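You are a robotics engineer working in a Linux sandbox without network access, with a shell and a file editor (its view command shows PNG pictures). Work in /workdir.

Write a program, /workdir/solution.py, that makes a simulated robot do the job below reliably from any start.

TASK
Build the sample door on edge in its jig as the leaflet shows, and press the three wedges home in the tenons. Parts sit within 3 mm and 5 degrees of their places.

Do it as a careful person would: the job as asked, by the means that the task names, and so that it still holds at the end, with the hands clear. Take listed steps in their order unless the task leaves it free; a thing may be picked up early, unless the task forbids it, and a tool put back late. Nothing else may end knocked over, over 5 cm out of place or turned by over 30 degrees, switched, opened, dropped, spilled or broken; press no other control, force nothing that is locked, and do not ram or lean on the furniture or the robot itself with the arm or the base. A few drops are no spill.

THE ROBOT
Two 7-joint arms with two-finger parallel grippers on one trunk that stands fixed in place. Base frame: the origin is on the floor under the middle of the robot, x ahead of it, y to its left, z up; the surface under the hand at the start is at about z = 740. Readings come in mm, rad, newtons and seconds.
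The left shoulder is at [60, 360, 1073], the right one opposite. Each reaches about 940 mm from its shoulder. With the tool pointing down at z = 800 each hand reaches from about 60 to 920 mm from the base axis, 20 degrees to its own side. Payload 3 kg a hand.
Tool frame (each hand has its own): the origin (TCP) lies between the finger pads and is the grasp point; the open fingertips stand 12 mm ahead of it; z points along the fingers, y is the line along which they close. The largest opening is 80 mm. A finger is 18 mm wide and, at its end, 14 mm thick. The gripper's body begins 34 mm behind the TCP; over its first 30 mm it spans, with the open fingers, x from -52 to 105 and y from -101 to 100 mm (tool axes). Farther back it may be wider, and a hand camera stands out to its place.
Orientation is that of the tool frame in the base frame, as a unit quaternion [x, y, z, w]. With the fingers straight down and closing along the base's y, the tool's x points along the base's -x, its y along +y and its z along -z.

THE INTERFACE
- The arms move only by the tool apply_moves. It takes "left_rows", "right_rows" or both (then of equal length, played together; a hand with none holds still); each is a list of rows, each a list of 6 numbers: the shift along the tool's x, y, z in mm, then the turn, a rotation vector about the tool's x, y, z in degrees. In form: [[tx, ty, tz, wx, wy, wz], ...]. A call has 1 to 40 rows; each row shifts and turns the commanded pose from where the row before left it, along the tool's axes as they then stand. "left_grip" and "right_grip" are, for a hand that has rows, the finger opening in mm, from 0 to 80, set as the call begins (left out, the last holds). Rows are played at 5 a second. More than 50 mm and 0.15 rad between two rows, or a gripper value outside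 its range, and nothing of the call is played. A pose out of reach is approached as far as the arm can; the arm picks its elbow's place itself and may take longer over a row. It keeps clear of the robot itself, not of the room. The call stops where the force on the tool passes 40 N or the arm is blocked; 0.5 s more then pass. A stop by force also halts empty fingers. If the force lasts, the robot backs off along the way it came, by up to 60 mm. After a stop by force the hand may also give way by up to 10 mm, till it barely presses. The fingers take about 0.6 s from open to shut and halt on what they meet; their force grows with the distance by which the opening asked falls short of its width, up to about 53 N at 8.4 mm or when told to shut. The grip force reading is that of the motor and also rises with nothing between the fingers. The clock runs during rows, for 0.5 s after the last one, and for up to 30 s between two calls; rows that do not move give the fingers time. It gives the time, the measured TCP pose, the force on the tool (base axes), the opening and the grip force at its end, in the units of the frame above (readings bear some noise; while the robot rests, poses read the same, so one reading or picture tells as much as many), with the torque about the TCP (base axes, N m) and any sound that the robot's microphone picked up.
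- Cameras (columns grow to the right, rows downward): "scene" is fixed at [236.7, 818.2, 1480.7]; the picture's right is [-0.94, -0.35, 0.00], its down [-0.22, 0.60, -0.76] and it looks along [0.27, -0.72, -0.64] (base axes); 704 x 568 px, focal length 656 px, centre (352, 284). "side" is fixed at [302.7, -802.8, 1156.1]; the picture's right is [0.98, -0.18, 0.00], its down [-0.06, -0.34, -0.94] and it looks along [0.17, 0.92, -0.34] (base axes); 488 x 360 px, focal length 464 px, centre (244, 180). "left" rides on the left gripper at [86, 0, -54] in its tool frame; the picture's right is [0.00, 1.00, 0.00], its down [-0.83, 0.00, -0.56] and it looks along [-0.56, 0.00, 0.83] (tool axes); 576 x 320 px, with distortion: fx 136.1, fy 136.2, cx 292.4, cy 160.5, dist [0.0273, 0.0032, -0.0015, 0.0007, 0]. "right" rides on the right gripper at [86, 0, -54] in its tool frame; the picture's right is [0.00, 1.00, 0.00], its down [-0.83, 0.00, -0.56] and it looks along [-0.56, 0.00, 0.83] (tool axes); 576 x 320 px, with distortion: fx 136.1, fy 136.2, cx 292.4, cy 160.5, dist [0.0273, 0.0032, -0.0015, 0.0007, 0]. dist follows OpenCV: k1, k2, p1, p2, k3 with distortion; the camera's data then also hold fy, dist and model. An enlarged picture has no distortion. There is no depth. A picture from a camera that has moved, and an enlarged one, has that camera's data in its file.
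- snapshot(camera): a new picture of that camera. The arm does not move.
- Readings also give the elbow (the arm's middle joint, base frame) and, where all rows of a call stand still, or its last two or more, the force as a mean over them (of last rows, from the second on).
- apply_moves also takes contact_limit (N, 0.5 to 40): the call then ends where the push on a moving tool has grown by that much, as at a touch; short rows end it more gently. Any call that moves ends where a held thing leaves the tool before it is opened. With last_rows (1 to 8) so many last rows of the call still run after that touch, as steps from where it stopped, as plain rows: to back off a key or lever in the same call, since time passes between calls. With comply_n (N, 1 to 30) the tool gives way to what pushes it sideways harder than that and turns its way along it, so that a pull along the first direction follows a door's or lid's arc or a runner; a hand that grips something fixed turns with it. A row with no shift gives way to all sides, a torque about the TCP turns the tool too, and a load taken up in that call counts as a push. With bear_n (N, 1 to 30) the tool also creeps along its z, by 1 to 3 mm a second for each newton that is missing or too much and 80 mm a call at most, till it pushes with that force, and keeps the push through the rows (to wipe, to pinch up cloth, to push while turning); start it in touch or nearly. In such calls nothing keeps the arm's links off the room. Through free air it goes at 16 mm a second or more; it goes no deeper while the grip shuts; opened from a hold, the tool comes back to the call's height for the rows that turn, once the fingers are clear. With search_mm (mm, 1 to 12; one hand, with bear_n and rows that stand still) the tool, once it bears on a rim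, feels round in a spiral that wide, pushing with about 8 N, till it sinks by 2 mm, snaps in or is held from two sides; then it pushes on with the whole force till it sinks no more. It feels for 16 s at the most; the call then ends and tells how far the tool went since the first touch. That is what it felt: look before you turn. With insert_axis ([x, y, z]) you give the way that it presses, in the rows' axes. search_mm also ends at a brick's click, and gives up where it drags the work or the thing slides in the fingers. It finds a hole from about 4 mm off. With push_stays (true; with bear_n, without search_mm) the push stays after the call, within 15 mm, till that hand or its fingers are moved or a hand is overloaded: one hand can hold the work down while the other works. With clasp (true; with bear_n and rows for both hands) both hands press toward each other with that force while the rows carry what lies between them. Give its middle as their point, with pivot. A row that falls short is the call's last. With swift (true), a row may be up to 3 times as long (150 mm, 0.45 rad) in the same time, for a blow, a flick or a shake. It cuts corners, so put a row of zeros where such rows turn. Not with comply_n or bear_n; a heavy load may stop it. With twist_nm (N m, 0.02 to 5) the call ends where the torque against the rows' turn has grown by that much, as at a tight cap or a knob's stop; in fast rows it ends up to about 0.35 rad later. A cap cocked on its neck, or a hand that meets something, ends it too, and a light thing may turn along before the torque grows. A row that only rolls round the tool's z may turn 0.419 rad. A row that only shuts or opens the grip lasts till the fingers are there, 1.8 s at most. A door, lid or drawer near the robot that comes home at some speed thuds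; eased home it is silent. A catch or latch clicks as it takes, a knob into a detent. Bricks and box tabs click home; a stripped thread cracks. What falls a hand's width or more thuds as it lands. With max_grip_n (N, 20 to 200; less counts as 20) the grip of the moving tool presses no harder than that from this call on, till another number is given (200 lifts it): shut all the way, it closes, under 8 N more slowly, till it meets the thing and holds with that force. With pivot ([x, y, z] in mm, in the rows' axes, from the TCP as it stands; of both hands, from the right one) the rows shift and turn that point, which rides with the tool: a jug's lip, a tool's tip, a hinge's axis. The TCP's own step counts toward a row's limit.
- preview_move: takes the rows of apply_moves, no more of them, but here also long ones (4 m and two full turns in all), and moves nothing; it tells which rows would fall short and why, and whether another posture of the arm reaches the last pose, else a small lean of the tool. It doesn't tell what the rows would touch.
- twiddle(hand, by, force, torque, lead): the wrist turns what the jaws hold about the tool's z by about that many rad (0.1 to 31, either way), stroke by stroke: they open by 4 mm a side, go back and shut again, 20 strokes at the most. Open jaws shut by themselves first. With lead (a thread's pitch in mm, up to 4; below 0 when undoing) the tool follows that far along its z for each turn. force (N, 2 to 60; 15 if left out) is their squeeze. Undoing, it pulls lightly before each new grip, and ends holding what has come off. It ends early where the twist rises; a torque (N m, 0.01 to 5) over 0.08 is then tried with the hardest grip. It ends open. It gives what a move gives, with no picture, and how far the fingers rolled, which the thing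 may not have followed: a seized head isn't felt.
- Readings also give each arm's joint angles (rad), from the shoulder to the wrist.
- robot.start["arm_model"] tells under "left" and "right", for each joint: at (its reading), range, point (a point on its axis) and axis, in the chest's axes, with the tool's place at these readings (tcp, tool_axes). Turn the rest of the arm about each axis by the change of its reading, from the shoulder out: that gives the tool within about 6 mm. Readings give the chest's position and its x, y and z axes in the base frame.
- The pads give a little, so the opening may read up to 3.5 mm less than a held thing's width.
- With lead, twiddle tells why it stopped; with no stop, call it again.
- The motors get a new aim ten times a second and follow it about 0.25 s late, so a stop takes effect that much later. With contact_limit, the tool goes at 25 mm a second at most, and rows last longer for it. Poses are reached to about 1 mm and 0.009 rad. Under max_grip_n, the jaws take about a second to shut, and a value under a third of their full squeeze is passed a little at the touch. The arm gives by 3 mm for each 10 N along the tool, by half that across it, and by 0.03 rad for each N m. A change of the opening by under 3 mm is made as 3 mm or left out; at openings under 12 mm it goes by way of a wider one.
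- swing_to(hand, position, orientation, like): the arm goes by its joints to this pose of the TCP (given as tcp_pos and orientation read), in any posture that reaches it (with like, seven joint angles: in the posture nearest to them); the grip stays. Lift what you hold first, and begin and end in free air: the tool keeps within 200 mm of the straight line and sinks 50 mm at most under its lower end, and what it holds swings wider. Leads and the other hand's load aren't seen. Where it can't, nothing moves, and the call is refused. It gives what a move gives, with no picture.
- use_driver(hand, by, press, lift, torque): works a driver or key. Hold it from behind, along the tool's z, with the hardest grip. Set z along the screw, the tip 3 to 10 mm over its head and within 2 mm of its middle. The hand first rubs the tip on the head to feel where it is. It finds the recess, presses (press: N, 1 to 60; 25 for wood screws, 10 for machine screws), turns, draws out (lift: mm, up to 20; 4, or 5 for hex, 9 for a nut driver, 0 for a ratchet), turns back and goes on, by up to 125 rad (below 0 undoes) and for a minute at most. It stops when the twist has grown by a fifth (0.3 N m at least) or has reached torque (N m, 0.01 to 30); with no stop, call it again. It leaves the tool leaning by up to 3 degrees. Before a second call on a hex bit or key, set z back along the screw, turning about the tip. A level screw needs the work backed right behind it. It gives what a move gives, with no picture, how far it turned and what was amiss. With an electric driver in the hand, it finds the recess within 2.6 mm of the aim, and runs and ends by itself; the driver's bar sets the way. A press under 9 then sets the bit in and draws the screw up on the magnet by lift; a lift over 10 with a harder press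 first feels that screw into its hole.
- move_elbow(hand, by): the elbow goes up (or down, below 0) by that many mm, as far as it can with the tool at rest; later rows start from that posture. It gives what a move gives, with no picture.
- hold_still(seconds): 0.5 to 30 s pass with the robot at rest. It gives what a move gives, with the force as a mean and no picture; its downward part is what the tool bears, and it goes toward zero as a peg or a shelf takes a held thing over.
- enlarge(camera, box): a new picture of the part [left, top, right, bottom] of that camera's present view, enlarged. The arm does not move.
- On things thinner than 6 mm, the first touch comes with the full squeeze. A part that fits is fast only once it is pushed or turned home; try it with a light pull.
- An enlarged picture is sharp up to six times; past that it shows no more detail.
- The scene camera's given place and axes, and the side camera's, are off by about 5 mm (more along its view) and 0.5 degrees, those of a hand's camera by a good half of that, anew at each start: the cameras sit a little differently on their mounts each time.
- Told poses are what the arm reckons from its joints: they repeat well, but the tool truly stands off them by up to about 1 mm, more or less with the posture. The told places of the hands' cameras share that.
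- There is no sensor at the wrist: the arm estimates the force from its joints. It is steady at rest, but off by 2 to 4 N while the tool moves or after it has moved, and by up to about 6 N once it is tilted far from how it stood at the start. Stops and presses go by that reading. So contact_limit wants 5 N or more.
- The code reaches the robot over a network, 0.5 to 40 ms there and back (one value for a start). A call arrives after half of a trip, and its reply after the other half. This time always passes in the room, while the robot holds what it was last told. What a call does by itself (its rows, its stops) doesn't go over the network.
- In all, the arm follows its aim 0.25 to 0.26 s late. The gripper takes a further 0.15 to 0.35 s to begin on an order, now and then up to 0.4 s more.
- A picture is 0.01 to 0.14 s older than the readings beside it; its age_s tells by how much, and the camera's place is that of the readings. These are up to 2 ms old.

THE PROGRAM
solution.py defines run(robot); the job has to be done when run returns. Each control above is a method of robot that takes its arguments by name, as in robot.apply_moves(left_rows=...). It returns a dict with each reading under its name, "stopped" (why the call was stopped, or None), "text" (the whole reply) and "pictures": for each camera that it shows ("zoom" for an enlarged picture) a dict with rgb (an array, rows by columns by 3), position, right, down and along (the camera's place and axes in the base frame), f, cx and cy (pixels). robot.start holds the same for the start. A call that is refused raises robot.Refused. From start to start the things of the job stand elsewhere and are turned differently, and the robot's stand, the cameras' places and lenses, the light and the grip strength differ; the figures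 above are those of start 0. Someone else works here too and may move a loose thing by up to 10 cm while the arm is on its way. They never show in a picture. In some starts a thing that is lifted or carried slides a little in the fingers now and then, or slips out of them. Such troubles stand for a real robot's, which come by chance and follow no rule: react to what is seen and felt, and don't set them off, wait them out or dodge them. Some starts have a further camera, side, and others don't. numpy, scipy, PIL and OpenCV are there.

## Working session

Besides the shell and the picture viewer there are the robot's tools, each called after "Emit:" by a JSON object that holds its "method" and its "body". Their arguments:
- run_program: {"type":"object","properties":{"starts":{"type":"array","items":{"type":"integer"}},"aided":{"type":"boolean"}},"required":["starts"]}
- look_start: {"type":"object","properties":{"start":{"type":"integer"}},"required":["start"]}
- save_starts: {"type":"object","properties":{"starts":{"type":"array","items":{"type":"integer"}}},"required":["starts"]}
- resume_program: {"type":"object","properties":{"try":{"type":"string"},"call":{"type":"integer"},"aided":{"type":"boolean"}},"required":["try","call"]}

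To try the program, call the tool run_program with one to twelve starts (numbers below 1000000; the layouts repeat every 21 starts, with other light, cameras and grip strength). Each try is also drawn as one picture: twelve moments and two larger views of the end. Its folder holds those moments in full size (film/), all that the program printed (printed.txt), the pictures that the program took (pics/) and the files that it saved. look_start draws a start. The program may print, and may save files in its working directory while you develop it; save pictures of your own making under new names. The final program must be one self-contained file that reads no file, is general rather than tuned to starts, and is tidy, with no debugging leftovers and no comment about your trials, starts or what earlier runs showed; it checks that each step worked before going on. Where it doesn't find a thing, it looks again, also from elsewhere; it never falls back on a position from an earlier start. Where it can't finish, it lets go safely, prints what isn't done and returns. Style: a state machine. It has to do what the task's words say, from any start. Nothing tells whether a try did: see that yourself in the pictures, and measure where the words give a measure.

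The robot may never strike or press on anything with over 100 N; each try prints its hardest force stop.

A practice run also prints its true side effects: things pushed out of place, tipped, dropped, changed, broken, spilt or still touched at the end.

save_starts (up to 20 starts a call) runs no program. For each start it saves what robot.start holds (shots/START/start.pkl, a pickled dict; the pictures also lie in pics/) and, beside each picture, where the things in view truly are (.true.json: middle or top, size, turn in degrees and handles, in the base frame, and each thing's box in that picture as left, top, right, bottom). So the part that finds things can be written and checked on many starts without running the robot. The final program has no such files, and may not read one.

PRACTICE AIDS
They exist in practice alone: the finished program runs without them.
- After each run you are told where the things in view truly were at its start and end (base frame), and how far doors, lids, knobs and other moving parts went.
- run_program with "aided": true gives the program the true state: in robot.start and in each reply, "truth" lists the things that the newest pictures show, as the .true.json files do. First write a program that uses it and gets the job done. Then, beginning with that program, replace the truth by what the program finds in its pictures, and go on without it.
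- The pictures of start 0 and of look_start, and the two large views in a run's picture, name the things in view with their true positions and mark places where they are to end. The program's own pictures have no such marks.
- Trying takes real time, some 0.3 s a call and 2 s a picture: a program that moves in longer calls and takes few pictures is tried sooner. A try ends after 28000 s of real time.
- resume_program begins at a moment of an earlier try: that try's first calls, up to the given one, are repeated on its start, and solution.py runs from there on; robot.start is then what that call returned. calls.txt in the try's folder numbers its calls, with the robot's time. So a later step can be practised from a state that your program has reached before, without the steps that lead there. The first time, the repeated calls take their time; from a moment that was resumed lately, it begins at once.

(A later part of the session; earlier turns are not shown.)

```bash
cd /workdir && cat src/55_grasps* src/60_cell*
```

```text
# ---------------------------------------------------------------- grasps

# Where the fingers may pinch each family of parts: closing axis, width, places.
STILE_SITES = [(x, 0, 0) for x in (0, -20, 20, -45, 45, -70, 70, -95, 95, -115, 115, -148, 148)]
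RAIL_SITES = [(0, 0, z) for z in (-57, -35, -10, 15, 38)]
TENON_SITES = [(0, 0, 64), (0, 0, -80)]     # no edge of a pad may lie along the fork's root, where it can catch
SITES = {"stile": [(Y, 22, STILE_SITES + [(x, 0, 9) for x, _, _ in STILE_SITES]), (Z, 36, STILE_SITES)],
         "rail": [(X, 36, RAIL_SITES), (Y, 22, RAIL_SITES), (Y, 9, TENON_SITES), (X, 22, TENON_SITES)],
         "board": [(Y, 9, [(x, 0, z) for x in (0, -8, 8, -16, 16, -24, 24, -40, 40) for z in (-13, 13)]),
                   (Z, 43.4, [(x, 0, 0) for x in (0, -20, 20, -40, 40)])],
         "wedge": [(Y, 8.6, [(0, 0, z) for z in (13, 8, 0, -11)]), (X, 13.9, [(0, 0, 11)])]}
PAD = np.array([(x, 0, z) for x in np.linspace(-7.5, 7.5, 5) for z in np.linspace(-3.5, 10.5, 5)])
PAD_MIDDLE = 3.5
SIGHT = unit((-86, 0, 54 + PAD_MIDDLE))     # from the hand's camera to the pads


def along_z(poses, distance):
    return offset(poses, poses[..., :3, 2] * distance)


class Grasps:
    """Tool poses in a part's frame before and after the fingers shut, widths, and costs for weak holds.

    The two poses differ where the hand comes rolled, so that the fingers turn the part to lie flat on them.
    """

    def __init__(self, poses, holds, widths, costs):
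        self.poses, self.holds, self.widths, self.costs = poses, holds, widths, costs

    def __getitem__(self, index):
        return Grasps(self.poses[index], self.holds[index], self.widths[index], self.costs[index])


def pad_shares(shape, poses, axis, width):
    """How much of the worse pad lies on the part."""
    points, closing = posed_points(poses, PAD), poses[:, None, :3, 1]
    shares = []
    for side in (1, -1):
        way = (side * width / 2 - points @ axis) / (closing @ axis)
        inside = shape.outside((points + way[..., None] * closing).reshape(-1, 3)) < 0
        shares.append(inside.reshape(len(poses), -1).mean(1))
    return np.min(shares, axis=0)


@functools.cache
def grasps_of(name, rolls=(0,)):
    shape, sets = SHAPES[name], []
    for (axis, width, places), roll in itertools.product(SITES[family(name)], rolls):
        across = np.roll(axis, 1)
        turns = np.array([frame(np.column_stack([np.cross(side * axis, across), side * axis, across])) @ turn(Y, angle)
                          @ shift(z=-PAD_MIDDLE - back) for side in (1, -1) for angle in range(0, 360, 15)
                          for back in ((0, 3.5, 7) if roll == 0 else (0, 2, 4, 6, 8))])
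        holds, poses = (np.vstack([shift(*place) @ turn(shape.length_axis, angle) @ turns for place in places])
                        for angle in (0, roll))
        share = pad_shares(shape, poses, axis, width - (2.0 if shape.colour == "wood" else 6.0))
        boxes = moved_boxes(holds, hand_boxes(width + 6))
        good = ((share > 0.23) & (least_gaps(boxes[:, :len(FINGERS)], shape.boxes) > 0.9)
                & (least_gaps(boxes[:, len(FINGERS):], shape.boxes) > 4))
        lever = np.linalg.norm(holds[:, :3, 3], axis=1) * (0.016 if family(name) == "stile" else 0.006)
        costs = lever ** 2 + 2.5 * (1 - share) ** 2 + abs(roll) / 10
        if name == "wedge":     # seen end on, it shows too little to tell how it is held
            costs += 200 * np.maximum(np.abs(holds[:, 2, :3] @ SIGHT) - 0.8, 0) ** 2
        sets.append((poses[good], holds[good], np.full(good.sum(), width + 0.3 * abs(roll)), costs[good]))
    return Grasps(*map(np.concatenate, zip(*sets)))


def way_in(tools):
    """Unit vectors along which the open hand comes to a grasp: along its fingers and from above."""
    closing = tools[..., :3, 1]
    return unit(unit(closing * closing[..., 2:] - Z) + tools[..., :3, 2])


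def free_grasps(pose, grasps, obstacles):
    """For each grasp of a part that lies in that pose: its cost, infinite if blocked, and the opening to come with."""
    tools = pose @ grasps.poses
    costs, openings = np.full(len(tools), np.inf), np.zeros(len(tools))
    left = np.flatnonzero(tools[:, 2, 2] < -0.1)
    for play, need, cost in ((13, 4, 0), (7, 3, 0.5), (3.5, 1.5, 1.5), (1.2, 0.4, 4)):
        opening = np.minimum(grasps.widths[left] + 2 * play, 80)
        boxes = moved_boxes(tools[left], hand_boxes(opening))
        body = least_gaps(boxes[:, len(FINGERS):], obstacles, 15)
        fingers = least_gaps(boxes[:, :len(FINGERS)], obstacles, 5)
        free = (body > 3) & (fingers > min(need, 1.5))
        for back in (15, 35, 60):
            before = offset(tools[left[free]], -back * way_in(tools[left[free]]))
            free[free] = least_gaps(moved_boxes(before, hand_boxes(opening[free])), obstacles, 5) > need
        costs[left[free]] = (cost + 0.1 * (15 - body) + 0.1 * (5 - fingers))[free]
        openings[left[free]] = opening[free]
        left = left[~free & (body > 3)]
    return costs + grasps.costs + 1.5 * (1 + tools[:, 2, 2]), openings

# ---------------------------------------------------------------- the robot in its workplace

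STATIONS = ({"left": (((-230, 90, 330), (-30, 40)), ((80, 380, 310), (60, 200)), ((-200, 430, 330), (-20, 330))),
             "right": (((-20, -40, 350), (20, -20)), ((60, -300, 320), (20, -60)), ((-220, -330, 330), (-60, -200)))},
            {"left": (((90, 100, 340), (60, 0)), ((-60, 280, 330), (0, 300)), ((160, 450, 340), (150, 330))),
             "right": (((-250, -120, 330), (-80, 0)), ((110, -150, 350), (70, -60)), ((-40, -430, 330), (0, -300)))})


class Cell:
    """The robot, the things round it and the plain means to move and look among them."""

    def __init__(self, robot):
        self.robot, self.sounds = robot, ""
        self.arms = [Arm(name, robot.start) for name in ("left", "right")]
        self.bench, self.things = None, []

    def other(self, arm):
        return self.arms[arm is self.arms[0]]

    def take(self, reply):
        self.sounds += str(reply.get("heard", ""))
        for arm in self.arms:
            arm.read(reply)
            if arm.held:
                arm.held.pose = arm.tool @ arm.grip
        return reply["stopped"]

    def room(self, skip=()):
        """Boxes round the furniture and round all things but the skipped and the held ones."""
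        if self.bench is None:
            return np.array([as_box(block(0, 1500, -1500, 1500, 0, BENCH_HEIGHT + 60))])
        held = [arm.held for arm in self.arms]
        return np.vstack([moved_boxes(self.bench, SURROUNDINGS)]
                         + [thing.boxes() for thing in self.things if thing not in skip and thing not in held])

    def room_for(self, arm, skip=()):
        """What the arm has to keep clear of once the other one rests."""
        other = self.other(arm)
        resting = grown(other.boxes(raised(other.rest, -50), other.rest_joints), 20)
        return np.vstack([self.room(skip), resting, arm.base_box()])

    def obstacles(self, arm, skip=()):
        other = self.other(arm)
        load = [other.held.boxes()] if other.held and other.held not in (*skip, arm.held) else []
        return np.vstack([self.room(skip), other.boxes(), arm.base_box(), *load])

    # -- moving

    @staticmethod
    def rows(poses):
        twists = [to_twist(inverse(a) @ b) for a, b in zip(poses, poses[1:])]
        return [[*map(float, twist[:3]), *map(float, np.degrees(twist[3:]))] for twist in twists]

    def follow(self, arm, poses, **options):
        """Take the tool through the poses.  Returns why it stopped, or None."""
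        rows = self.rows([arm.tool, *poses])
        for k in range(0, len(rows), 40):
            stopped = self.take(self.robot.apply_moves(**{arm.name + "_rows": rows[k:k + 40]}, **options))
            for holder in self.arms:
                if holder.held and (holder.opening < 3 or holder is arm and "left the tool" in str(stopped)):
                    thing, holder.held = holder.held, None
                    raise Lost(f"the {thing.name} has left the fingers")
            if stopped:
                return stopped
        return None

    def straight(self, arm, tool, step=20.0, **options):
        return self.follow(arm, between(arm.tool, tool, step, step / 4), **options)

    def set_grip(self, arm, opening, **options):
        return self.follow(arm, [arm.tool], **{arm.name + "_grip": float(opening)}, **options)

    def try_travel(self, arm, tool):
        """Go round all obstacles to a pose in free air.  False if the hand does not get there."""
        joints, strain = arm.postures(tool)
        if not np.isfinite(strain[0]):
            return False
        path, other = arm.route(joints[0], self.obstacles(arm)), self.other(arm)
        if path is None and not other.held and arm.route(joints[0], self.room_for(arm)) is not None:
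            path = arm.route(joints[0], self.obstacles(arm)) if self.park(other) else None
        if path is None:
            note(f"no way for {arm.name}")
            return False
        poses = [arm.tool]
        for pose, following in zip(path, path[1:]):
            distance, angle = apart(poses[-1], following)
            if distance > (30 if arm.held else 42) or angle > 7.5 or len(poses) == 1:
                poses += between(poses[-1], pose, 45, 8)
        stopped = self.follow(arm, poses[1:] + between(poses[-1], tool, 15, 4))
        if stopped:
            raise Trouble(f"the {arm.name} hand was stopped on its way: {stopped}")
        distance, angle = apart(arm.tool, tool)
        note(f"travel {arm.name} left {distance:.1f} {angle:.1f} joints {arm.joints} planned {joints[0]}", quiet=distance < 8 and angle < 3)
        if distance > 8 or angle > 3:
            return False
        sunk = -np.diff(arm.forward([joints[0], arm.joints])[1][:, 3, 2])[0]
        if sunk > 20:
            self.take(self.robot.move_elbow(hand=arm.name, by=float(sunk)))
            note(f"elbow {arm.name} up {sunk:.0f} joints {arm.joints} planned {joints[0]}", quiet=True)
        if distance > 1.5 or angle > 0.6:
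            self.straight(arm, tool)
        return True

    def travel(self, arm, tool):
        if not self.try_travel(arm, tool):
            raise Trouble(f"the {arm.name} hand does not get to its next place")

    def park(self, arm):
        """Send an arm to its resting place.  False if it is there already."""
        if apart(arm.tool, arm.rest)[0] < 10:
            return False
        self.travel(arm, arm.rest)
        return True

    # -- looking

    def shoot(self, arm, points, fineness, most=4):
        """Enlarged pictures that cover the points at about that many mm a pixel."""
        camera = arm.camera
        local = moved(inverse(arm.tool @ arm.mount @ camera.pose), points)
        pixels = camera.pixels(local)
        inside = (local[:, 2] > 25) & (pixels > 0).all(1) & (pixels < camera.size * (1, 0.9)).all(1)
        if not inside.any():
            return []
        pixels, depth = pixels[inside], np.median(local[inside, 2])
        low, high = pixels.min(0) - 4, pixels.max(0) + 4
        zoom = np.clip(depth / camera.lens[0, 0] / fineness, 1, 6)
        while True:
            counts = np.ceil((high - low) * zoom / camera.size - 0.02).astype(int)
            cells = np.unique(((pixels - low) / (high - low) * counts).astype(int), axis=0)
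            if len(cells) <= most:
                break
            zoom *= 0.93
        half = camera.size / np.clip((camera.size * counts / (high - low)).min(), 1, 6) / 2
        blockers = np.vstack([moved_boxes(arm.tool, hand_boxes(arm.opening - 1.5)), self.other(arm).boxes()])
        blockers = np.delete(blockers, [11, 12], 0)     # the camera itself and its stalk
        station, views = Posed(), []
        for cell in cells:
            middle = np.clip(low + (cell + 0.5) * (high - low) / counts, half, camera.size - half)
            box = np.rint([*(middle - half), *(middle + half)]).astype(int).tolist()
            picture = self.robot.enlarge(camera=arm.name, box=box)["pictures"]["zoom"]
            views.append(View(picture, arm.tool @ arm.mount, camera, station, blockers))
        return views

    def viewpoints(self, arm, target, eyes):
        """Tool poses with the camera at one of the eyes and the target well in its picture, and their costs."""
        turns = np.array([(turn(Z, yaw) @ turn(Y, pitch) @ turn(X, roll) @ DOWN)[:3, :3] for yaw, pitch, roll
                          in itertools.product(range(0, 360, 20), (-30, -15, 0, 15, 30), (-20, 0, 20))])
        tools, costs = [], []
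        for eye, cost in eyes:
            sight = (target - eye) @ (turns @ arm.mount[:3, :3])
            across, down = (sight[:, :2] / np.maximum(sight[:, 2:], 1)).T
            for i in np.flatnonzero((np.abs(across) < 0.7) & (down > -0.7) & (down < 0.05)):
                tools.append(frame(turns[i], eye - turns[i] @ arm.mount[:3, 3]))
                costs.append(cost + across[i] ** 2 + 2 * (down[i] + 0.3) ** 2 + 2 * (1 + turns[i, 2, 2]))
        return np.array(tools).reshape(-1, 4, 4), np.array(costs)

    def aim(self, arm, target, eyes, wanted=None):
        """Bring the camera to the best of the eyes, [(place, cost)], from which it sees the wanted points."""
        tools, costs = self.viewpoints(arm, target, eyes)
        if not len(tools):
            return False
        joints, strain = arm.postures(tools)
        costs = costs + strain + 0.25 * np.abs(joints - arm.joints).max(1)
        obstacles, hiding, ranked = self.obstacles(arm), self.other(arm).boxes(), []
        for i in np.argsort(costs)[:400]:
            if not np.isfinite(costs[i]) or len(ranked) > 2 and costs[i] > min(ranked)[0]:
                break
            if arm.gaps(tools[i], obstacles, None, arm.load(), joints[i])[0] > 22:
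                hidden = 0.0
                if wanted is not None:
                    eye = (tools[i] @ arm.mount)[:3, 3]
                    boxes = np.vstack([hiding, moved_boxes(tools[i], hand_boxes(arm.opening)[:7])])
                    hidden = np.mean(rays_into_boxes(eye, unit(wanted - eye), boxes)
                                     < np.linalg.norm(wanted - eye, axis=1) - 3)
                ranked.append((costs[i] + 4 * hidden, i))
        return any(self.try_travel(arm, tools[i]) for _, i in sorted(ranked)[:3])

    def thing(self, name):
        return next(thing for thing in self.things if thing.name == name)

    def all_but(self, thing):
        return [other for other in self.things if other is not thing]

    def area_points(self, area=WORK_AREA):
        low, high = area.min(0), area.max(0)
        return moved(self.bench, [(x, y, 15) for x in np.arange(low[0], high[0], 30)
                                  for y in np.arange(low[1], high[1], 30)])

    def first_look(self):
        """Find the bench, its fixtures and the leaflet from high above."""
        ground = np.array([(x, y, BENCH_HEIGHT) for x in range(250, 1151, 50) for y in range(-650, 651, 50)])
        for arm in self.arms:
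            self.straight(arm, raised(arm.tool, max(0, BENCH_HEIGHT + 400 - arm.tool[2, 3])), 35)
        views = []
        for x, y in ((470, 230), (560, 380), (380, 330)):
            for arm in self.arms:
                self.travel(arm, shift(x, y * arm.side, BENCH_HEIGHT + 400) @ turn(Y, -15) @ DOWN)
            for arm in self.arms:
                new = self.shoot(arm, ground, 1.8, 4)
                arm.camera.balance([view.rgb for view in new])
                views += new
            bench, match = find_bench(views)
            leaflet, leaflet_match = find_leaflet(views, bench)
            note(f"bench {match:.2f} {bench[:3, 3].round()} leaflet {leaflet_match:.2f} {leaflet[:3, 3].round()}")
            if match > 0.4 and leaflet_match > 0.7:
                self.bench = bench
                self.things = [Thing(name, SHAPES[name], bench @ pose) for name, pose in FIXTURES.items()]
                self.things.append(Thing("leaflet", SHAPES["leaflet"], leaflet))
                return views
        raise Trouble("the jig was not found")

    def survey(self, stations, radius=430.0):
        """Pictures of the work area from each arm's stations, given as eye and target on the bench."""
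        views, area = [], self.area_points()
        for arm in [arm for arm in self.arms if arm.name in stations]:
            self.park(self.other(arm))
            for eye, target in stations[arm.name]:
                eye, target = moved(self.bench, [eye, (*target, 0)])
                eyes = [(eye + (dx, 0, dz), (abs(dx) + dz) / 100) for dx in (0, -70, 70, -140) for dz in (0, 70)]
                if self.aim(arm, target, eyes):
                    middle = target + (eye - target) * radius / 860
                    views += self.shoot(arm, area[np.linalg.norm((area - middle)[:, :2], axis=1) < radius], radius / 430)
        return views

    def look_round(self, place):
        """Closer pictures of the bench round a place."""
        x, y, _ = moved(inverse(self.bench), place)
        eyes = [((x + dx, y + dy, 250), (x, y)) for dx, dy in ((-130, 0), (30, -120), (30, 120))]
        return self.survey({"left" if place[1] > 0 else "right": eyes}, 180.0)

    def calibrate(self, views):
        """Fit the fixtures, the leaflet and the cameras' mounts to the views."""
        priors = {thing: (thing.pose, np.array([6, 6, 2, 0.002, 0.002, 0.02])) for thing in self.things}
        priors.update({arm.camera: (np.eye(4), MOUNT_ERROR) for arm in self.arms})
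        fit(views, self.things, {**priors, **station_priors(views)}, (), (9.0, 4.0, 1.5))
        self.bench = self.thing("jig").pose @ inverse(FIXTURES["jig"])

    def close_look(self, arm, things, middle, radius, fineness=0.3, most=3):
        """Pictures of as much of the things as lies within the radius of the middle."""
        points = np.vstack([moved(thing.pose, thing.shape.points) for thing in things])
        return self.shoot(arm, points[np.linalg.norm(points - middle, axis=1) < radius], fineness, most)

    def arm_error(self, views, references):
        """Maps true poses to the poses that the arm tells where it took the views."""
        view = views[0]
        fit(views, references, {view.station: (np.eye(4), 2 * ARM_ERROR)}, self.things, (4.0, 2.0, 1.0))
        error = view.told @ view.camera.pose @ inverse(view.pose)
        view.station.pose = np.eye(4)
        return error
```

```bash
cd /workdir && cat src/70_hands*
```

```text
# ---------------------------------------------------------------- taking, passing on and setting down

ROLLS = (-18, -12, -6, 6, 12, 18)
STAND_OFF = 60.0
EASY = 3.5      # the highest cost of a grasp that is taken without making room first

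# How a part may be set down: on a face if the hold allows it, else with an end first or on edge.
FLAT = [(turn(axis, angle), 0) for axis in (X, Y) for angle in (90, -90)]
ASLANT = [(turn(axis, angle), 20 + abs(abs(angle) - 90) / 5) for slant in (15, 30, 50) for axis in (X, Y)
          for angle in (90 + slant, 90 - slant, slant - 90, -slant - 90)]
ON_EDGE = [(np.eye(4), 20), (turn(X, 180), 20)]
RESTS = {"stile": [(np.eye(4), 0), (turn(X, 90), 3), (turn(X, -90), 3), (turn(X, 180), 6)],
         "rail": FLAT + ASLANT, "board": FLAT[:2] + ON_EDGE + ASLANT, "wedge": FLAT + ON_EDGE + ASLANT}


class Pick:
    """A way for one arm to take one thing."""

    def __init__(self, cost, arm, thing, grasp, opening):
        self.cost, self.arm, self.thing, self.grasp, self.opening = cost, arm, thing, grasp, opening


class Hands(Cell):
    def pick_costs(self, arm, thing, grasps, extra=()):
        obstacles = np.vstack([self.room_for(arm, [thing]), *extra])
        costs, openings = free_grasps(thing.pose, grasps, obstacles)
        tools = thing.pose @ grasps.poses
        costs = arm.reach_costs(tools, costs, obstacles)
        before = offset(tools, -STAND_OFF * way_in(tools))
        return np.where(np.isfinite(arm.reach_costs(before, costs, obstacles)), costs, np.inf), openings

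    def plan_pick(self, thing, onward=None, extra=()):
        """The best way to take the thing, or None.  onward(arm, grasps) gives the cost of what follows."""
        best, chance = None, np.random.default_rng(len(thing.attempts))
        for rolls in ((0,), ROLLS):
            grasps = grasps_of(thing.name, rolls)
            for arm in self.arms:
                costs, openings = self.pick_costs(arm, thing, grasps, extra)
                free = np.flatnonzero(np.isfinite(costs))
                if len(free):
                    totals = costs[free] + (onward(arm, grasps[free]) if onward else 0)
                    totals += thing.attempts.count(arm.name) * (0.5 + 2 * chance.random(len(free)))
                    i = free[totals.argmin()]
                    if best is None or totals.min() < best[0]:
                        best = totals.min(), Pick(costs[i], arm, thing, grasps[i], openings[i])
            if best and best[1].cost < 2.5:
                break

    def covered(self, thing, others):
        """True if one of the others lies on the thing."""
        others = [other.boxes() for other in others if other is not thing]
        lifted = moved_boxes(raised(np.tile(thing.pose, (3, 1, 1)), (4, 10, 20)), thing.shape.boxes)
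        return bool(others) and least_gaps(lifted, np.vstack(others)).min() < -1.5

    def confirm(self, arm, thing):
        """Look at the thing from close by and put its pose right.  Asks less of one that was found here again."""
        views = self.close_look(arm, [thing], arm.tool[:3, 3] + 60 * arm.tool[:3, 2], 190, 0.45)
        value, pose = look_for(views, thing, [thing.pose, levelled(thing.pose)], self.all_but(thing))
        note(f"confirm {thing.name} q {value:.2f} moved {np.round(apart(thing.pose, pose), 1)}", views=views, things=[Thing(thing.name, thing.shape, pose)])
        if value < 0.48 - 0.06 * min(len(thing.attempts), 4):
            raise Lost(f"the {thing.name} is not where it was")
        thing.pose = pose

    def close_on(self, arm, thing, tool, way, grasp):
        """Feel the way in, shut the fingers and check the width of what they hold."""
        start, near = arm.tool, offset(tool, -35 * way)
        if self.follow(arm, between(start, near, 8, 2) + between(near, tool, 8, 2), contact_limit=8):
            self.straight(arm, start)
            raise Lost(f"the fingers met something beside the {thing.name}")
        self.set_grip(arm, 0)
        if not grasp.widths - 11 < arm.opening < grasp.widths + 2.5 or arm.opening < 3:
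            self.set_grip(arm, min(80, max(arm.opening, grasp.widths) + 8))
            self.straight(arm, start)
            raise Lost(f"the fingers did not get the {thing.name}")
        grip = inverse(arm.tool) @ thing.pose @ grasp.poses @ inverse(grasp.holds)
        arm.held, arm.grip = thing, offset(grip, (inverse(grasp.holds)[1, 3] - grip[1, 3]) * Y)

    def lift(self, arm, height=70.0):
        """Take the hand up or back into the open, by the freest of a few straight ways."""
        start, obstacles = arm.tool, self.obstacles(arm)
        ways = [Z, -way_in(start), -start[:3, 2]] + [unit(Z + 0.4 * turn(Z, yaw)[:3, 0]) for yaw in range(0, 360, 45)]

        def freedom(option):
            way, length = option
            tools = np.array([offset(start, way * distance) for distance in (8, 20, 40, height, length)])
            if not arm.solve(tools[-1], arm.joints)[1][0]:
                return -np.inf
            gaps = arm.gaps(tools, obstacles, None, arm.load())
            return np.minimum(gaps[:4], 3).sum() + min(gaps[4], 16) / 8 + way[2] - length / 100

        way, length = max(itertools.product(ways, (height, height + 50)), key=freedom)
        stopped = self.straight(arm, offset(start, 20 * way), 10, contact_limit=15)
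        stopped = stopped or self.straight(arm, offset(start, length * way))
        if stopped:
            raise Lost(f"the {arm.name} hand was stopped as it rose: {stopped}")

    def take_up(self, pick):
        """Take a thing and lift it.  False if the hand does not get there or turns out to have no room."""
        arm, thing = pick.arm, pick.thing
        tool = thing.pose @ pick.grasp.poses
        if not self.approach(arm, thing, offset(tool, -STAND_OFF * way_in(tool)), pick.opening):
            return False
        tool = thing.pose @ pick.grasp.poses
        if arm.gaps(tool, self.obstacles(arm, [thing]))[0] < -0.3:
            return False
        self.close_on(arm, thing, tool, way_in(tool), pick.grasp)
        self.lift(arm)
        self.measure_grip(arm)
        thing.attempts = []
        return True

    def approach(self, arm, thing, tool, opening):
        self.park(self.other(arm))
        self.set_grip(arm, opening)
        thing.attempts.append(arm.name)
        if not self.try_travel(arm, tool):
            return False
        self.confirm(arm, thing)
        return True

    def measure_grip(self, arm, views=None):
        """Find how the held part lies in the fingers, also after it has slid."""
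        thing = arm.held
        views = views or self.close_look(arm, [thing], arm.tool[:3, 3], 200)
        value, pose = in_fingers(views, thing, arm.tool, self.all_but(thing))
        note(f"grip {thing.name} q {value:.2f} opening {arm.opening} change {to_twist(inverse(arm.tool) @ pose @ inverse(arm.grip)) * [1, 1, 1, 57, 57, 57]}", views=views, things=[Thing(thing.name, thing.shape.outline, pose)])
        if value < 0.3:
            raise Trouble(f"the {thing.name} cannot be made out in the fingers")
        thing.pose, arm.grip = pose, inverse(arm.tool) @ pose

    def let_go(self, arm):
        """Open the fingers as far as there is room, so that nothing clings to them, and take the hand away."""
        thing, arm.held = arm.held, None
        obstacles, way = self.obstacles(arm, [thing]), way_in(arm.tool)
        tools = np.array([offset(arm.tool, -distance * way) for distance in (0, 20, 40, STAND_OFF)])
        openings = np.minimum(arm.opening + np.array([40, 30, 20, 12, 8]), 80)
        gaps = np.array([arm.gaps(tools, obstacles, opening).min() for opening in openings])
        self.set_grip(arm, openings[np.argmax(gaps > min(gaps.max() - 0.2, 2))])
        stopped = self.straight(arm, tools[-1], 12)
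        if stopped:
            raise Lost(f"the {arm.name} hand caught on its way back: {stopped}")

    # -- from hand to hand

    def in_sight(self, arm, tools, target):
        """True for the tool poses from which no thing in the room hides the target from the camera."""
        return box_gaps(rod_box((tools @ arm.mount)[:, :3, 3], target, 30), self.room()).min(1) > 0

    def meeting_places(self, holder, others, costs):
        """Tool poses for the holder, best first, at which the free hand should reach one of the others."""
        partner, chance, count = self.other(holder), np.random.default_rng(0), 30000
        parts = np.tile(np.eye(4), (count, 1, 1))
        parts[:, :3, :3] = Rotation.random(count, random_state=0).as_matrix()
        parts[:, :3, 3] = (chance.uniform((-170, -200, 110), (0, 200, 360), (count, 3))
                           + (self.bench[0, 3], 0, BENCH_HEIGHT))
        parts[:len(others)] = holder.held.pose
        which = np.arange(count) % len(others)
        tools = {holder: parts @ inverse(holder.grip), partner: parts @ others[which]}
        total = costs[which] + (parts[:, 2, 3] - BENCH_HEIGHT) / 250
        guess = total.copy()
        for arm, tool in tools.items():
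            wrist = tool[:, :3, 3] - 215 * tool[:, :3, 2]
            guess += (np.linalg.norm(tool[:, :3, 2] - unit((0.3, -0.6 * arm.side, -0.7)), axis=1) ** 2
                      + ((np.linalg.norm(wrist - arm.pivots[0], axis=1) - 520) / 170) ** 2)
        guess[:len(others)] = -1
        kept, joints = np.argsort(guess)[:900], {}
        total = total[kept]
        for arm in self.arms:
            joints[arm], strain = arm.postures(tools[arm][kept])
            total += strain + 0.4 * np.abs(joints[arm] - arm.joints).max(1)
        room = np.vstack([self.room(), holder.base_box(), partner.base_box()])
        for k in np.argsort(total)[:min(250, np.isfinite(total).sum())]:
            mine, theirs = tools[holder][kept[k]], tools[partner][kept[k]]
            held = holder.boxes(mine, joints[holder][k])
            if (holder.gaps(mine, room, None, holder.load(), joints[holder][k])[0] > 45
                    and holder.gaps(along_z(mine, -STAND_OFF), room)[0] > 20
                    and partner.gaps(theirs, room, None, None, joints[partner][k])[0] > 30
                    and box_gaps(partner.link_boxes(joints[partner][k])[0], held).min() > 45
                    and partner.gaps(theirs, held[-4:])[0] > 45
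                    and self.in_sight(partner, theirs[None], parts[kept[k], :3, 3])[0]):
                note(f"meet cost {total[k]:.1f} at {parts[kept[k], :3, 3]} stay {kept[k] < len(others)}")
                yield mine

    def meet(self, holder, others, costs):
        """Bring the held part to where the free hand reaches one of the other tool poses, given in the part's frame.

        Both hands go there; returns the index of the pose.
        """
        partner = self.other(holder)
        for tool in itertools.islice(self.meeting_places(holder, others, costs), 12):
            if apart(tool, holder.tool)[0] > 1:
                if holder.gaps(tool, partner.boxes(), None, holder.load(), holder.postures(tool)[0])[0] < 30:
                    self.park(partner)
                if not self.try_travel(holder, tool):
                    continue
            tools, obstacles = holder.held.pose @ others, self.obstacles(partner)
            joints, strain = partner.postures(tools)
            total = costs + strain + 0.4 * np.abs(joints - partner.joints).max(1)
            total[partner.gaps(tools, obstacles, None, None, joints) < 10] = np.inf
            total[partner.gaps(tools, self.room(), None, None, joints) < 20] = np.inf
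            total[~self.in_sight(partner, tools, holder.held.pose[:3, 3])] = np.inf
            for i in np.argsort(total)[:3]:
                if total[i] < costs.min() + 5 and self.try_travel(partner, tools[i]):
                    return i
        raise Trouble("the hands find no place to meet")

    @staticmethod
    def beside(hold, width, grasps):
        """The gap between a hand that holds a part and another that comes to each of the grasps."""
        stages = ((0, 0), (0, 20), (30, 20), (60, 20))
        holding = np.vstack([moved_boxes(along_z(hold, -back), hand_boxes(width + play)) for back, play in stages])
        return np.min([least_gaps(moved_boxes(along_z(grasps.holds, -back), hand_boxes(grasps.widths + play)), holding, 25)
                       for back, play in stages], axis=0)

    def pass_on(self, giver, grasps, costs):
        """Hand the held part to the other hand, which takes it with one of the cheapest of these grasps."""
        taker, thing = self.other(giver), giver.held
        best = np.argsort(costs)[:min(6, (costs < costs.min() + 1.5).sum())]
        self.set_grip(taker, min(80, grasps.widths[best].max() + 22))
        grasp = grasps[best[self.meet(giver, along_z(grasps.holds[best], -STAND_OFF), costs[best])]]
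        self.set_grip(taker, min(80, grasp.widths + 22))
        views = self.close_look(taker, [thing], thing.pose[:3, 3], 200, 0.4, 2)
        poses = [thing.pose @ shift(*slide * thing.shape.length_axis) for slide in (0, -6, 6, -12, 12)]
        value, pose = look_for(views, thing, poses, self.all_but(thing))
        note(f"pass_on q {value:.2f} moved {np.round(apart(pose, thing.pose), 1)}", views=views, things=[Thing(thing.name, thing.shape, pose)])
        if value < 0.35:
            self.measure_grip(giver)
            return
        tool = pose @ grasp.holds
        if taker.gaps(tool, giver.boxes())[0] < 1:
            thing.pose, giver.grip = pose, inverse(giver.tool) @ pose
            return
        self.close_on(taker, Thing(thing.name, thing.shape, pose), tool, tool[:3, 2], grasp)
        taker.held, giver.held = thing, None
        self.set_grip(giver, min(80, giver.opening + 20))
        if self.straight(giver, along_z(giver.tool, -STAND_OFF - 20), 12):
            raise Trouble(f"the {giver.name} hand caught on the {thing.name}")
        self.park(giver)
        self.measure_grip(taker)

    def identify(self, holder):
        """Tell a held rail's kind, and which way its groove faces, from a look at each narrow side."""
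        thing, looker, grooved = holder.held, self.other(holder), []
        hand = moved_boxes(inverse(holder.grip), hand_boxes(holder.opening))
        for side in (1, -1):
            strip = np.array([(19 * side, 0, z) for z in range(-65, 50, 10)])
            poses, hidden = [], []
            for rise, aside, roll in itertools.product((-40, 0, 40), (-20, 0, 20), range(0, 360, 60)):
                pose = (shift(18 * side, 0, -10) @ turn(Z, aside + 90 * (1 - side)) @ turn(Y, rise - 90) @ turn(Z, roll)
                        @ shift(z=-190) @ shift(*-looker.mount[:3, 3]))
                eye = (pose @ looker.mount)[:3, 3]
                if least_gaps(moved_boxes(pose[None], hand_boxes(looker.opening)), hand)[0] > 30:
                    poses.append(pose)
                    hidden.append(np.isfinite(rays_into_boxes(eye, unit(strip - eye), hand)).mean())
            self.meet(holder, np.array(poses), 5 * np.array(hidden))
            views = self.close_look(looker, [thing], thing.pose[:3, 3], 200, 0.3, 1)
            grooved.append(groove_darkness(views, thing, side, self.all_but(thing)) > 0.23)
        if not any(grooved):
            raise Trouble("no groove is seen on the rail")
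        thing.name = "lock rail" if all(grooved) else "end rail"
        thing.shape, thing.sure = SHAPES[thing.name], True
        if not grooved[0]:
            holder.grip = holder.grip @ turn(Z, 180)
            thing.pose = holder.tool @ holder.grip

    # -- making room

    def easy_grasps(self, thing):
        """The cheapest grasp from straight above for each place along the part and each way round."""
        grasps = grasps_of(thing.name)
        tips, bottom = along_z(thing.pose @ grasps.poses, 12), moved(thing.pose, thing.shape.corners)[:, 2].min()
        upright = np.flatnonzero((tips[:, 2, 2] < -0.97) & (tips[:, 2, 3] > bottom + 1))
        grasps = grasps[upright[np.argsort(grasps.costs[upright])]]
        kinds = np.column_stack([grasps.poses[:, :3, 3] @ thing.shape.length_axis, grasps.poses[:, :3, 0]])
        return grasps[np.sort(np.unique(kinds.round(), axis=0, return_index=True)[1])]

    def ease(self, poses, grasps, obstacles):
        """For each pose of a part, the room (up to 12 mm) that its freest grasp has, less where it is hard to reach."""
        tools = (poses[:, None] @ grasps.poses).reshape(-1, 4, 4)
        boxes = moved_boxes(tools, np.tile(hand_boxes(grasps.widths + 16), (len(poses), 1, 1)))
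        lowest = obstacles[:, 2] < BENCH_HEIGHT
        room = np.minimum(least_gaps(boxes, obstacles[~lowest], 12), least_gaps(boxes, obstacles[lowest], 12) * 10)
        reach = np.min([np.abs(np.linalg.norm((tools[:, :3, 3] - arm.pivots[0])[:, :2], axis=1) - 550)
                        for arm in self.arms], axis=0)
        return (room - np.maximum(reach - 190, 0) / 4).reshape(len(poses), -1).max(1, initial=-99)

    def on_bench(self, points, margin):
        local = moved(inverse(self.bench), points)[..., :2]
        return ((local > np.maximum(BENCH_TOP[0], WORK_AREA[0])[:2] + margin)
                & (local < BENCH_TOP[-1, :2] - margin)).all(-1)

    def slides(self, thing, top):
        """The moves about its top that bring a lying part to more room, best first, with nothing in their way."""
        obstacles, lifted = self.room([thing]), raised(thing.pose, 2.5)
        sideways = (0, -12, 12, -30, 30, -55, 55, -85, 85, -120, 120, -170, 170, -230, 230)
        moves = np.array([shift(*(top + (x, y, 0))) @ turn(Z, yaw) @ shift(*-top)
                          for x, y, yaw in itertools.product(range(-120, 121, 6), sideways, range(-48, 49, 6))])
        moves = moves[self.on_bench((moves @ thing.pose)[:, :3, 3], 45)
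                      & (least_gaps(thing.boxes(moves @ lifted), obstacles, 5) > 1.5)]
        if not len(moves):
            return moves
        least = min(box_gaps(thing.boxes(lifted), obstacles).min(), 2) - 0.5
        paths = np.array([between(lifted, move @ lifted, 1e9, 1e9, 8) for move in moves]).reshape(-1, 4, 4)
        moves = moves[least_gaps(thing.boxes(paths), obstacles, 5).reshape(-1, 8).min(1) > least]
        poses = np.concatenate([moves @ thing.pose, thing.pose[None]])
        ease = self.ease(poses, self.easy_grasps(thing), obstacles)
        sizes = np.array([np.dot(apart(pose, thing.pose), (1, 1.5)) for pose in poses])
        gain = (ease - ease[-1] - sizes / 25)[:-1]
        return moves[np.argsort(-gain)[:(gain > 0).sum()]]

    def plan_drag(self, thing, needed):
        """A way to slide a lying part, by the fingertips on its back, to where a grasp costs no more than needed."""
        box = thing.boxes()[0]
        axes, along = box[6:].reshape(3, 3), thing.pose[:3, :3] @ thing.shape.length_axis
        if np.abs(axes[2]).max() < 0.99 or abs(along[2]) > 0.1:
            return None
        top, along = box[:3] + Z * (np.abs(axes[2]) @ box[3:6]), unit(along * (1, 1, 0))
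        opening = float(np.clip(2 * box[3:6].max() - 45, 0, 75))
        presses = [frame(np.column_stack([np.cross(along, -Z), along, -Z]), top) @ turn(Z, yaw) @ turn(Y, tilt)
                   @ shift(9 * np.sign(tilt), 0, -12) for tilt in (0, -15, 15, -30, 30) for yaw in (0, 180)]
        pose, tried = thing.pose, []
        for move in self.slides(thing, top)[:60]:
            if len(tried) > 5 or any(sum(apart(move @ pose, other)) < 14 for other in tried):
                continue
            options = [(np.inf, None, None)]
            for arm, press in itertools.product(self.arms, presses):
                tools = np.array([raised(press, STAND_OFF), press, *between(press, move @ press, 1e9, 1e9, 4)])
                room = self.room_for(arm, [thing])
                if arm.gaps(tools, room, opening).min() > 3:
                    cost = arm.reach_costs(tools, 4 * (1 + tools[:, 2, 2]), room).max()
                    options.append((cost + thing.attempts.count(arm.name), arm, press))
            cost, arm, press = min(options, key=first)
            if np.isfinite(cost):
                tried.append(move @ pose)
                thing.pose = move @ pose
                pick, thing.pose = self.plan_pick(thing), pose
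                if (pick.cost if pick else np.inf) <= needed:
                    note(f"drag {thing.name} by {(move @ pose - pose)[:3, 3]} {apart(move, np.eye(4))[1]:.0f} deg {arm.name} cost {cost:.1f} then {pick and pick.cost}")
                    return arm, thing, inverse(pose) @ press, opening, move @ pose
        return None

    def drag(self, arm, thing, press, opening, goal):
        if not self.approach(arm, thing, raised(thing.pose @ press, STAND_OFF), opening):
            return
        self.straight(arm, raised(thing.pose @ press, 12))
        if self.straight(arm, raised(thing.pose @ press, -9), 3, contact_limit=5):
            end = goal @ press
            end[2, 3] = arm.tool[2, 3]
            self.straight(arm, end, 7, bear_n=7, insert_axis=(-arm.tool[2, :3]).tolist())
            thing.pose = goal
        self.lift(arm, 50)

    def plan_parking(self, arm, extra=(), shunned=()):
        """A tool pose that sets the held part down, or None.

        It can be taken from there again although the extra boxes stand, and lies well off the shunned things.
        """
        thing, obstacles = arm.held, self.room_for(arm)
        spots = [moved(self.bench, (x, y, 0)) for x in range(-215, 320, 25) for y in range(-480, 450, 30)]
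        best = (np.inf, None)
        for face, penalty in RESTS[family(thing.name)]:
            if penalty >= best[0]:
                break
            face = raised(face, -moved(face, thing.shape.corners)[:, 2].min())
            if (face @ inverse(arm.grip))[2, 2] > -0.2:
                continue
            turns = np.array([turn(Z, yaw) @ face for yaw in range(0, 360, 15)])
            poses = offset(np.tile(turns, (len(spots), 1, 1)), np.repeat(spots, len(turns), 0))
            poses = poses[self.on_bench(posed_points(poses, thing.shape.corners), 8).all(1)]
            clear = least_gaps(thing.boxes(poses), obstacles[obstacles[:, 2] > BENCH_HEIGHT], 30)
            poses, clear = poses[clear > 12], clear[clear > 12]
            costs = penalty + np.linalg.norm(poses[:, :3, 3] - thing.pose[:3, 3], axis=1) / 300 + (30 - clear) / 12
            for other in shunned:
                if other is not thing and len(poses):
                    costs += (115 - least_gaps(thing.boxes(poses), other.boxes(), 115)) / 15
            poses, costs = poses[np.argsort(costs)[:1500]], np.sort(costs)[:1500]
            grasps = self.easy_grasps(Thing(thing.name, thing.shape, face))
            again = grasps[np.flatnonzero(np.linalg.norm(grasps.poses[:, :3, 3], axis=1) < 50)[:12]]
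            if len(again.poses) and len(poses):
                costs += np.where(self.ease(poses, again, np.vstack([self.room(), *extra])) > 7, 0, 15)
            tools = poses @ inverse(arm.grip)
            costs += np.where(arm.gaps(tools, obstacles, min(80, arm.opening + 14)) > 0.3, 0, np.inf)
            costs += np.degrees(np.arccos(np.clip((tools[:, :3, 0] @ arm.tool[:3, 0]), -1, 1))) / 150
            costs = arm.reach_costs(tools, costs, obstacles)
            if len(costs) and costs.min() < best[0]:
                best = costs.min(), tools[costs.argmin()]
        return best[1]

    def set_down(self, arm, tool):
        self.park(self.other(arm))
        self.travel(arm, raised(tool, 45))
        self.straight(arm, raised(tool, 12))
        self.lower(arm, 15)

    def lower(self, arm, depth):
        """Go down until the held part touches, and let it go."""
        self.straight(arm, raised(arm.tool, -depth), 4, contact_limit=6)
        self.let_go(arm)
```

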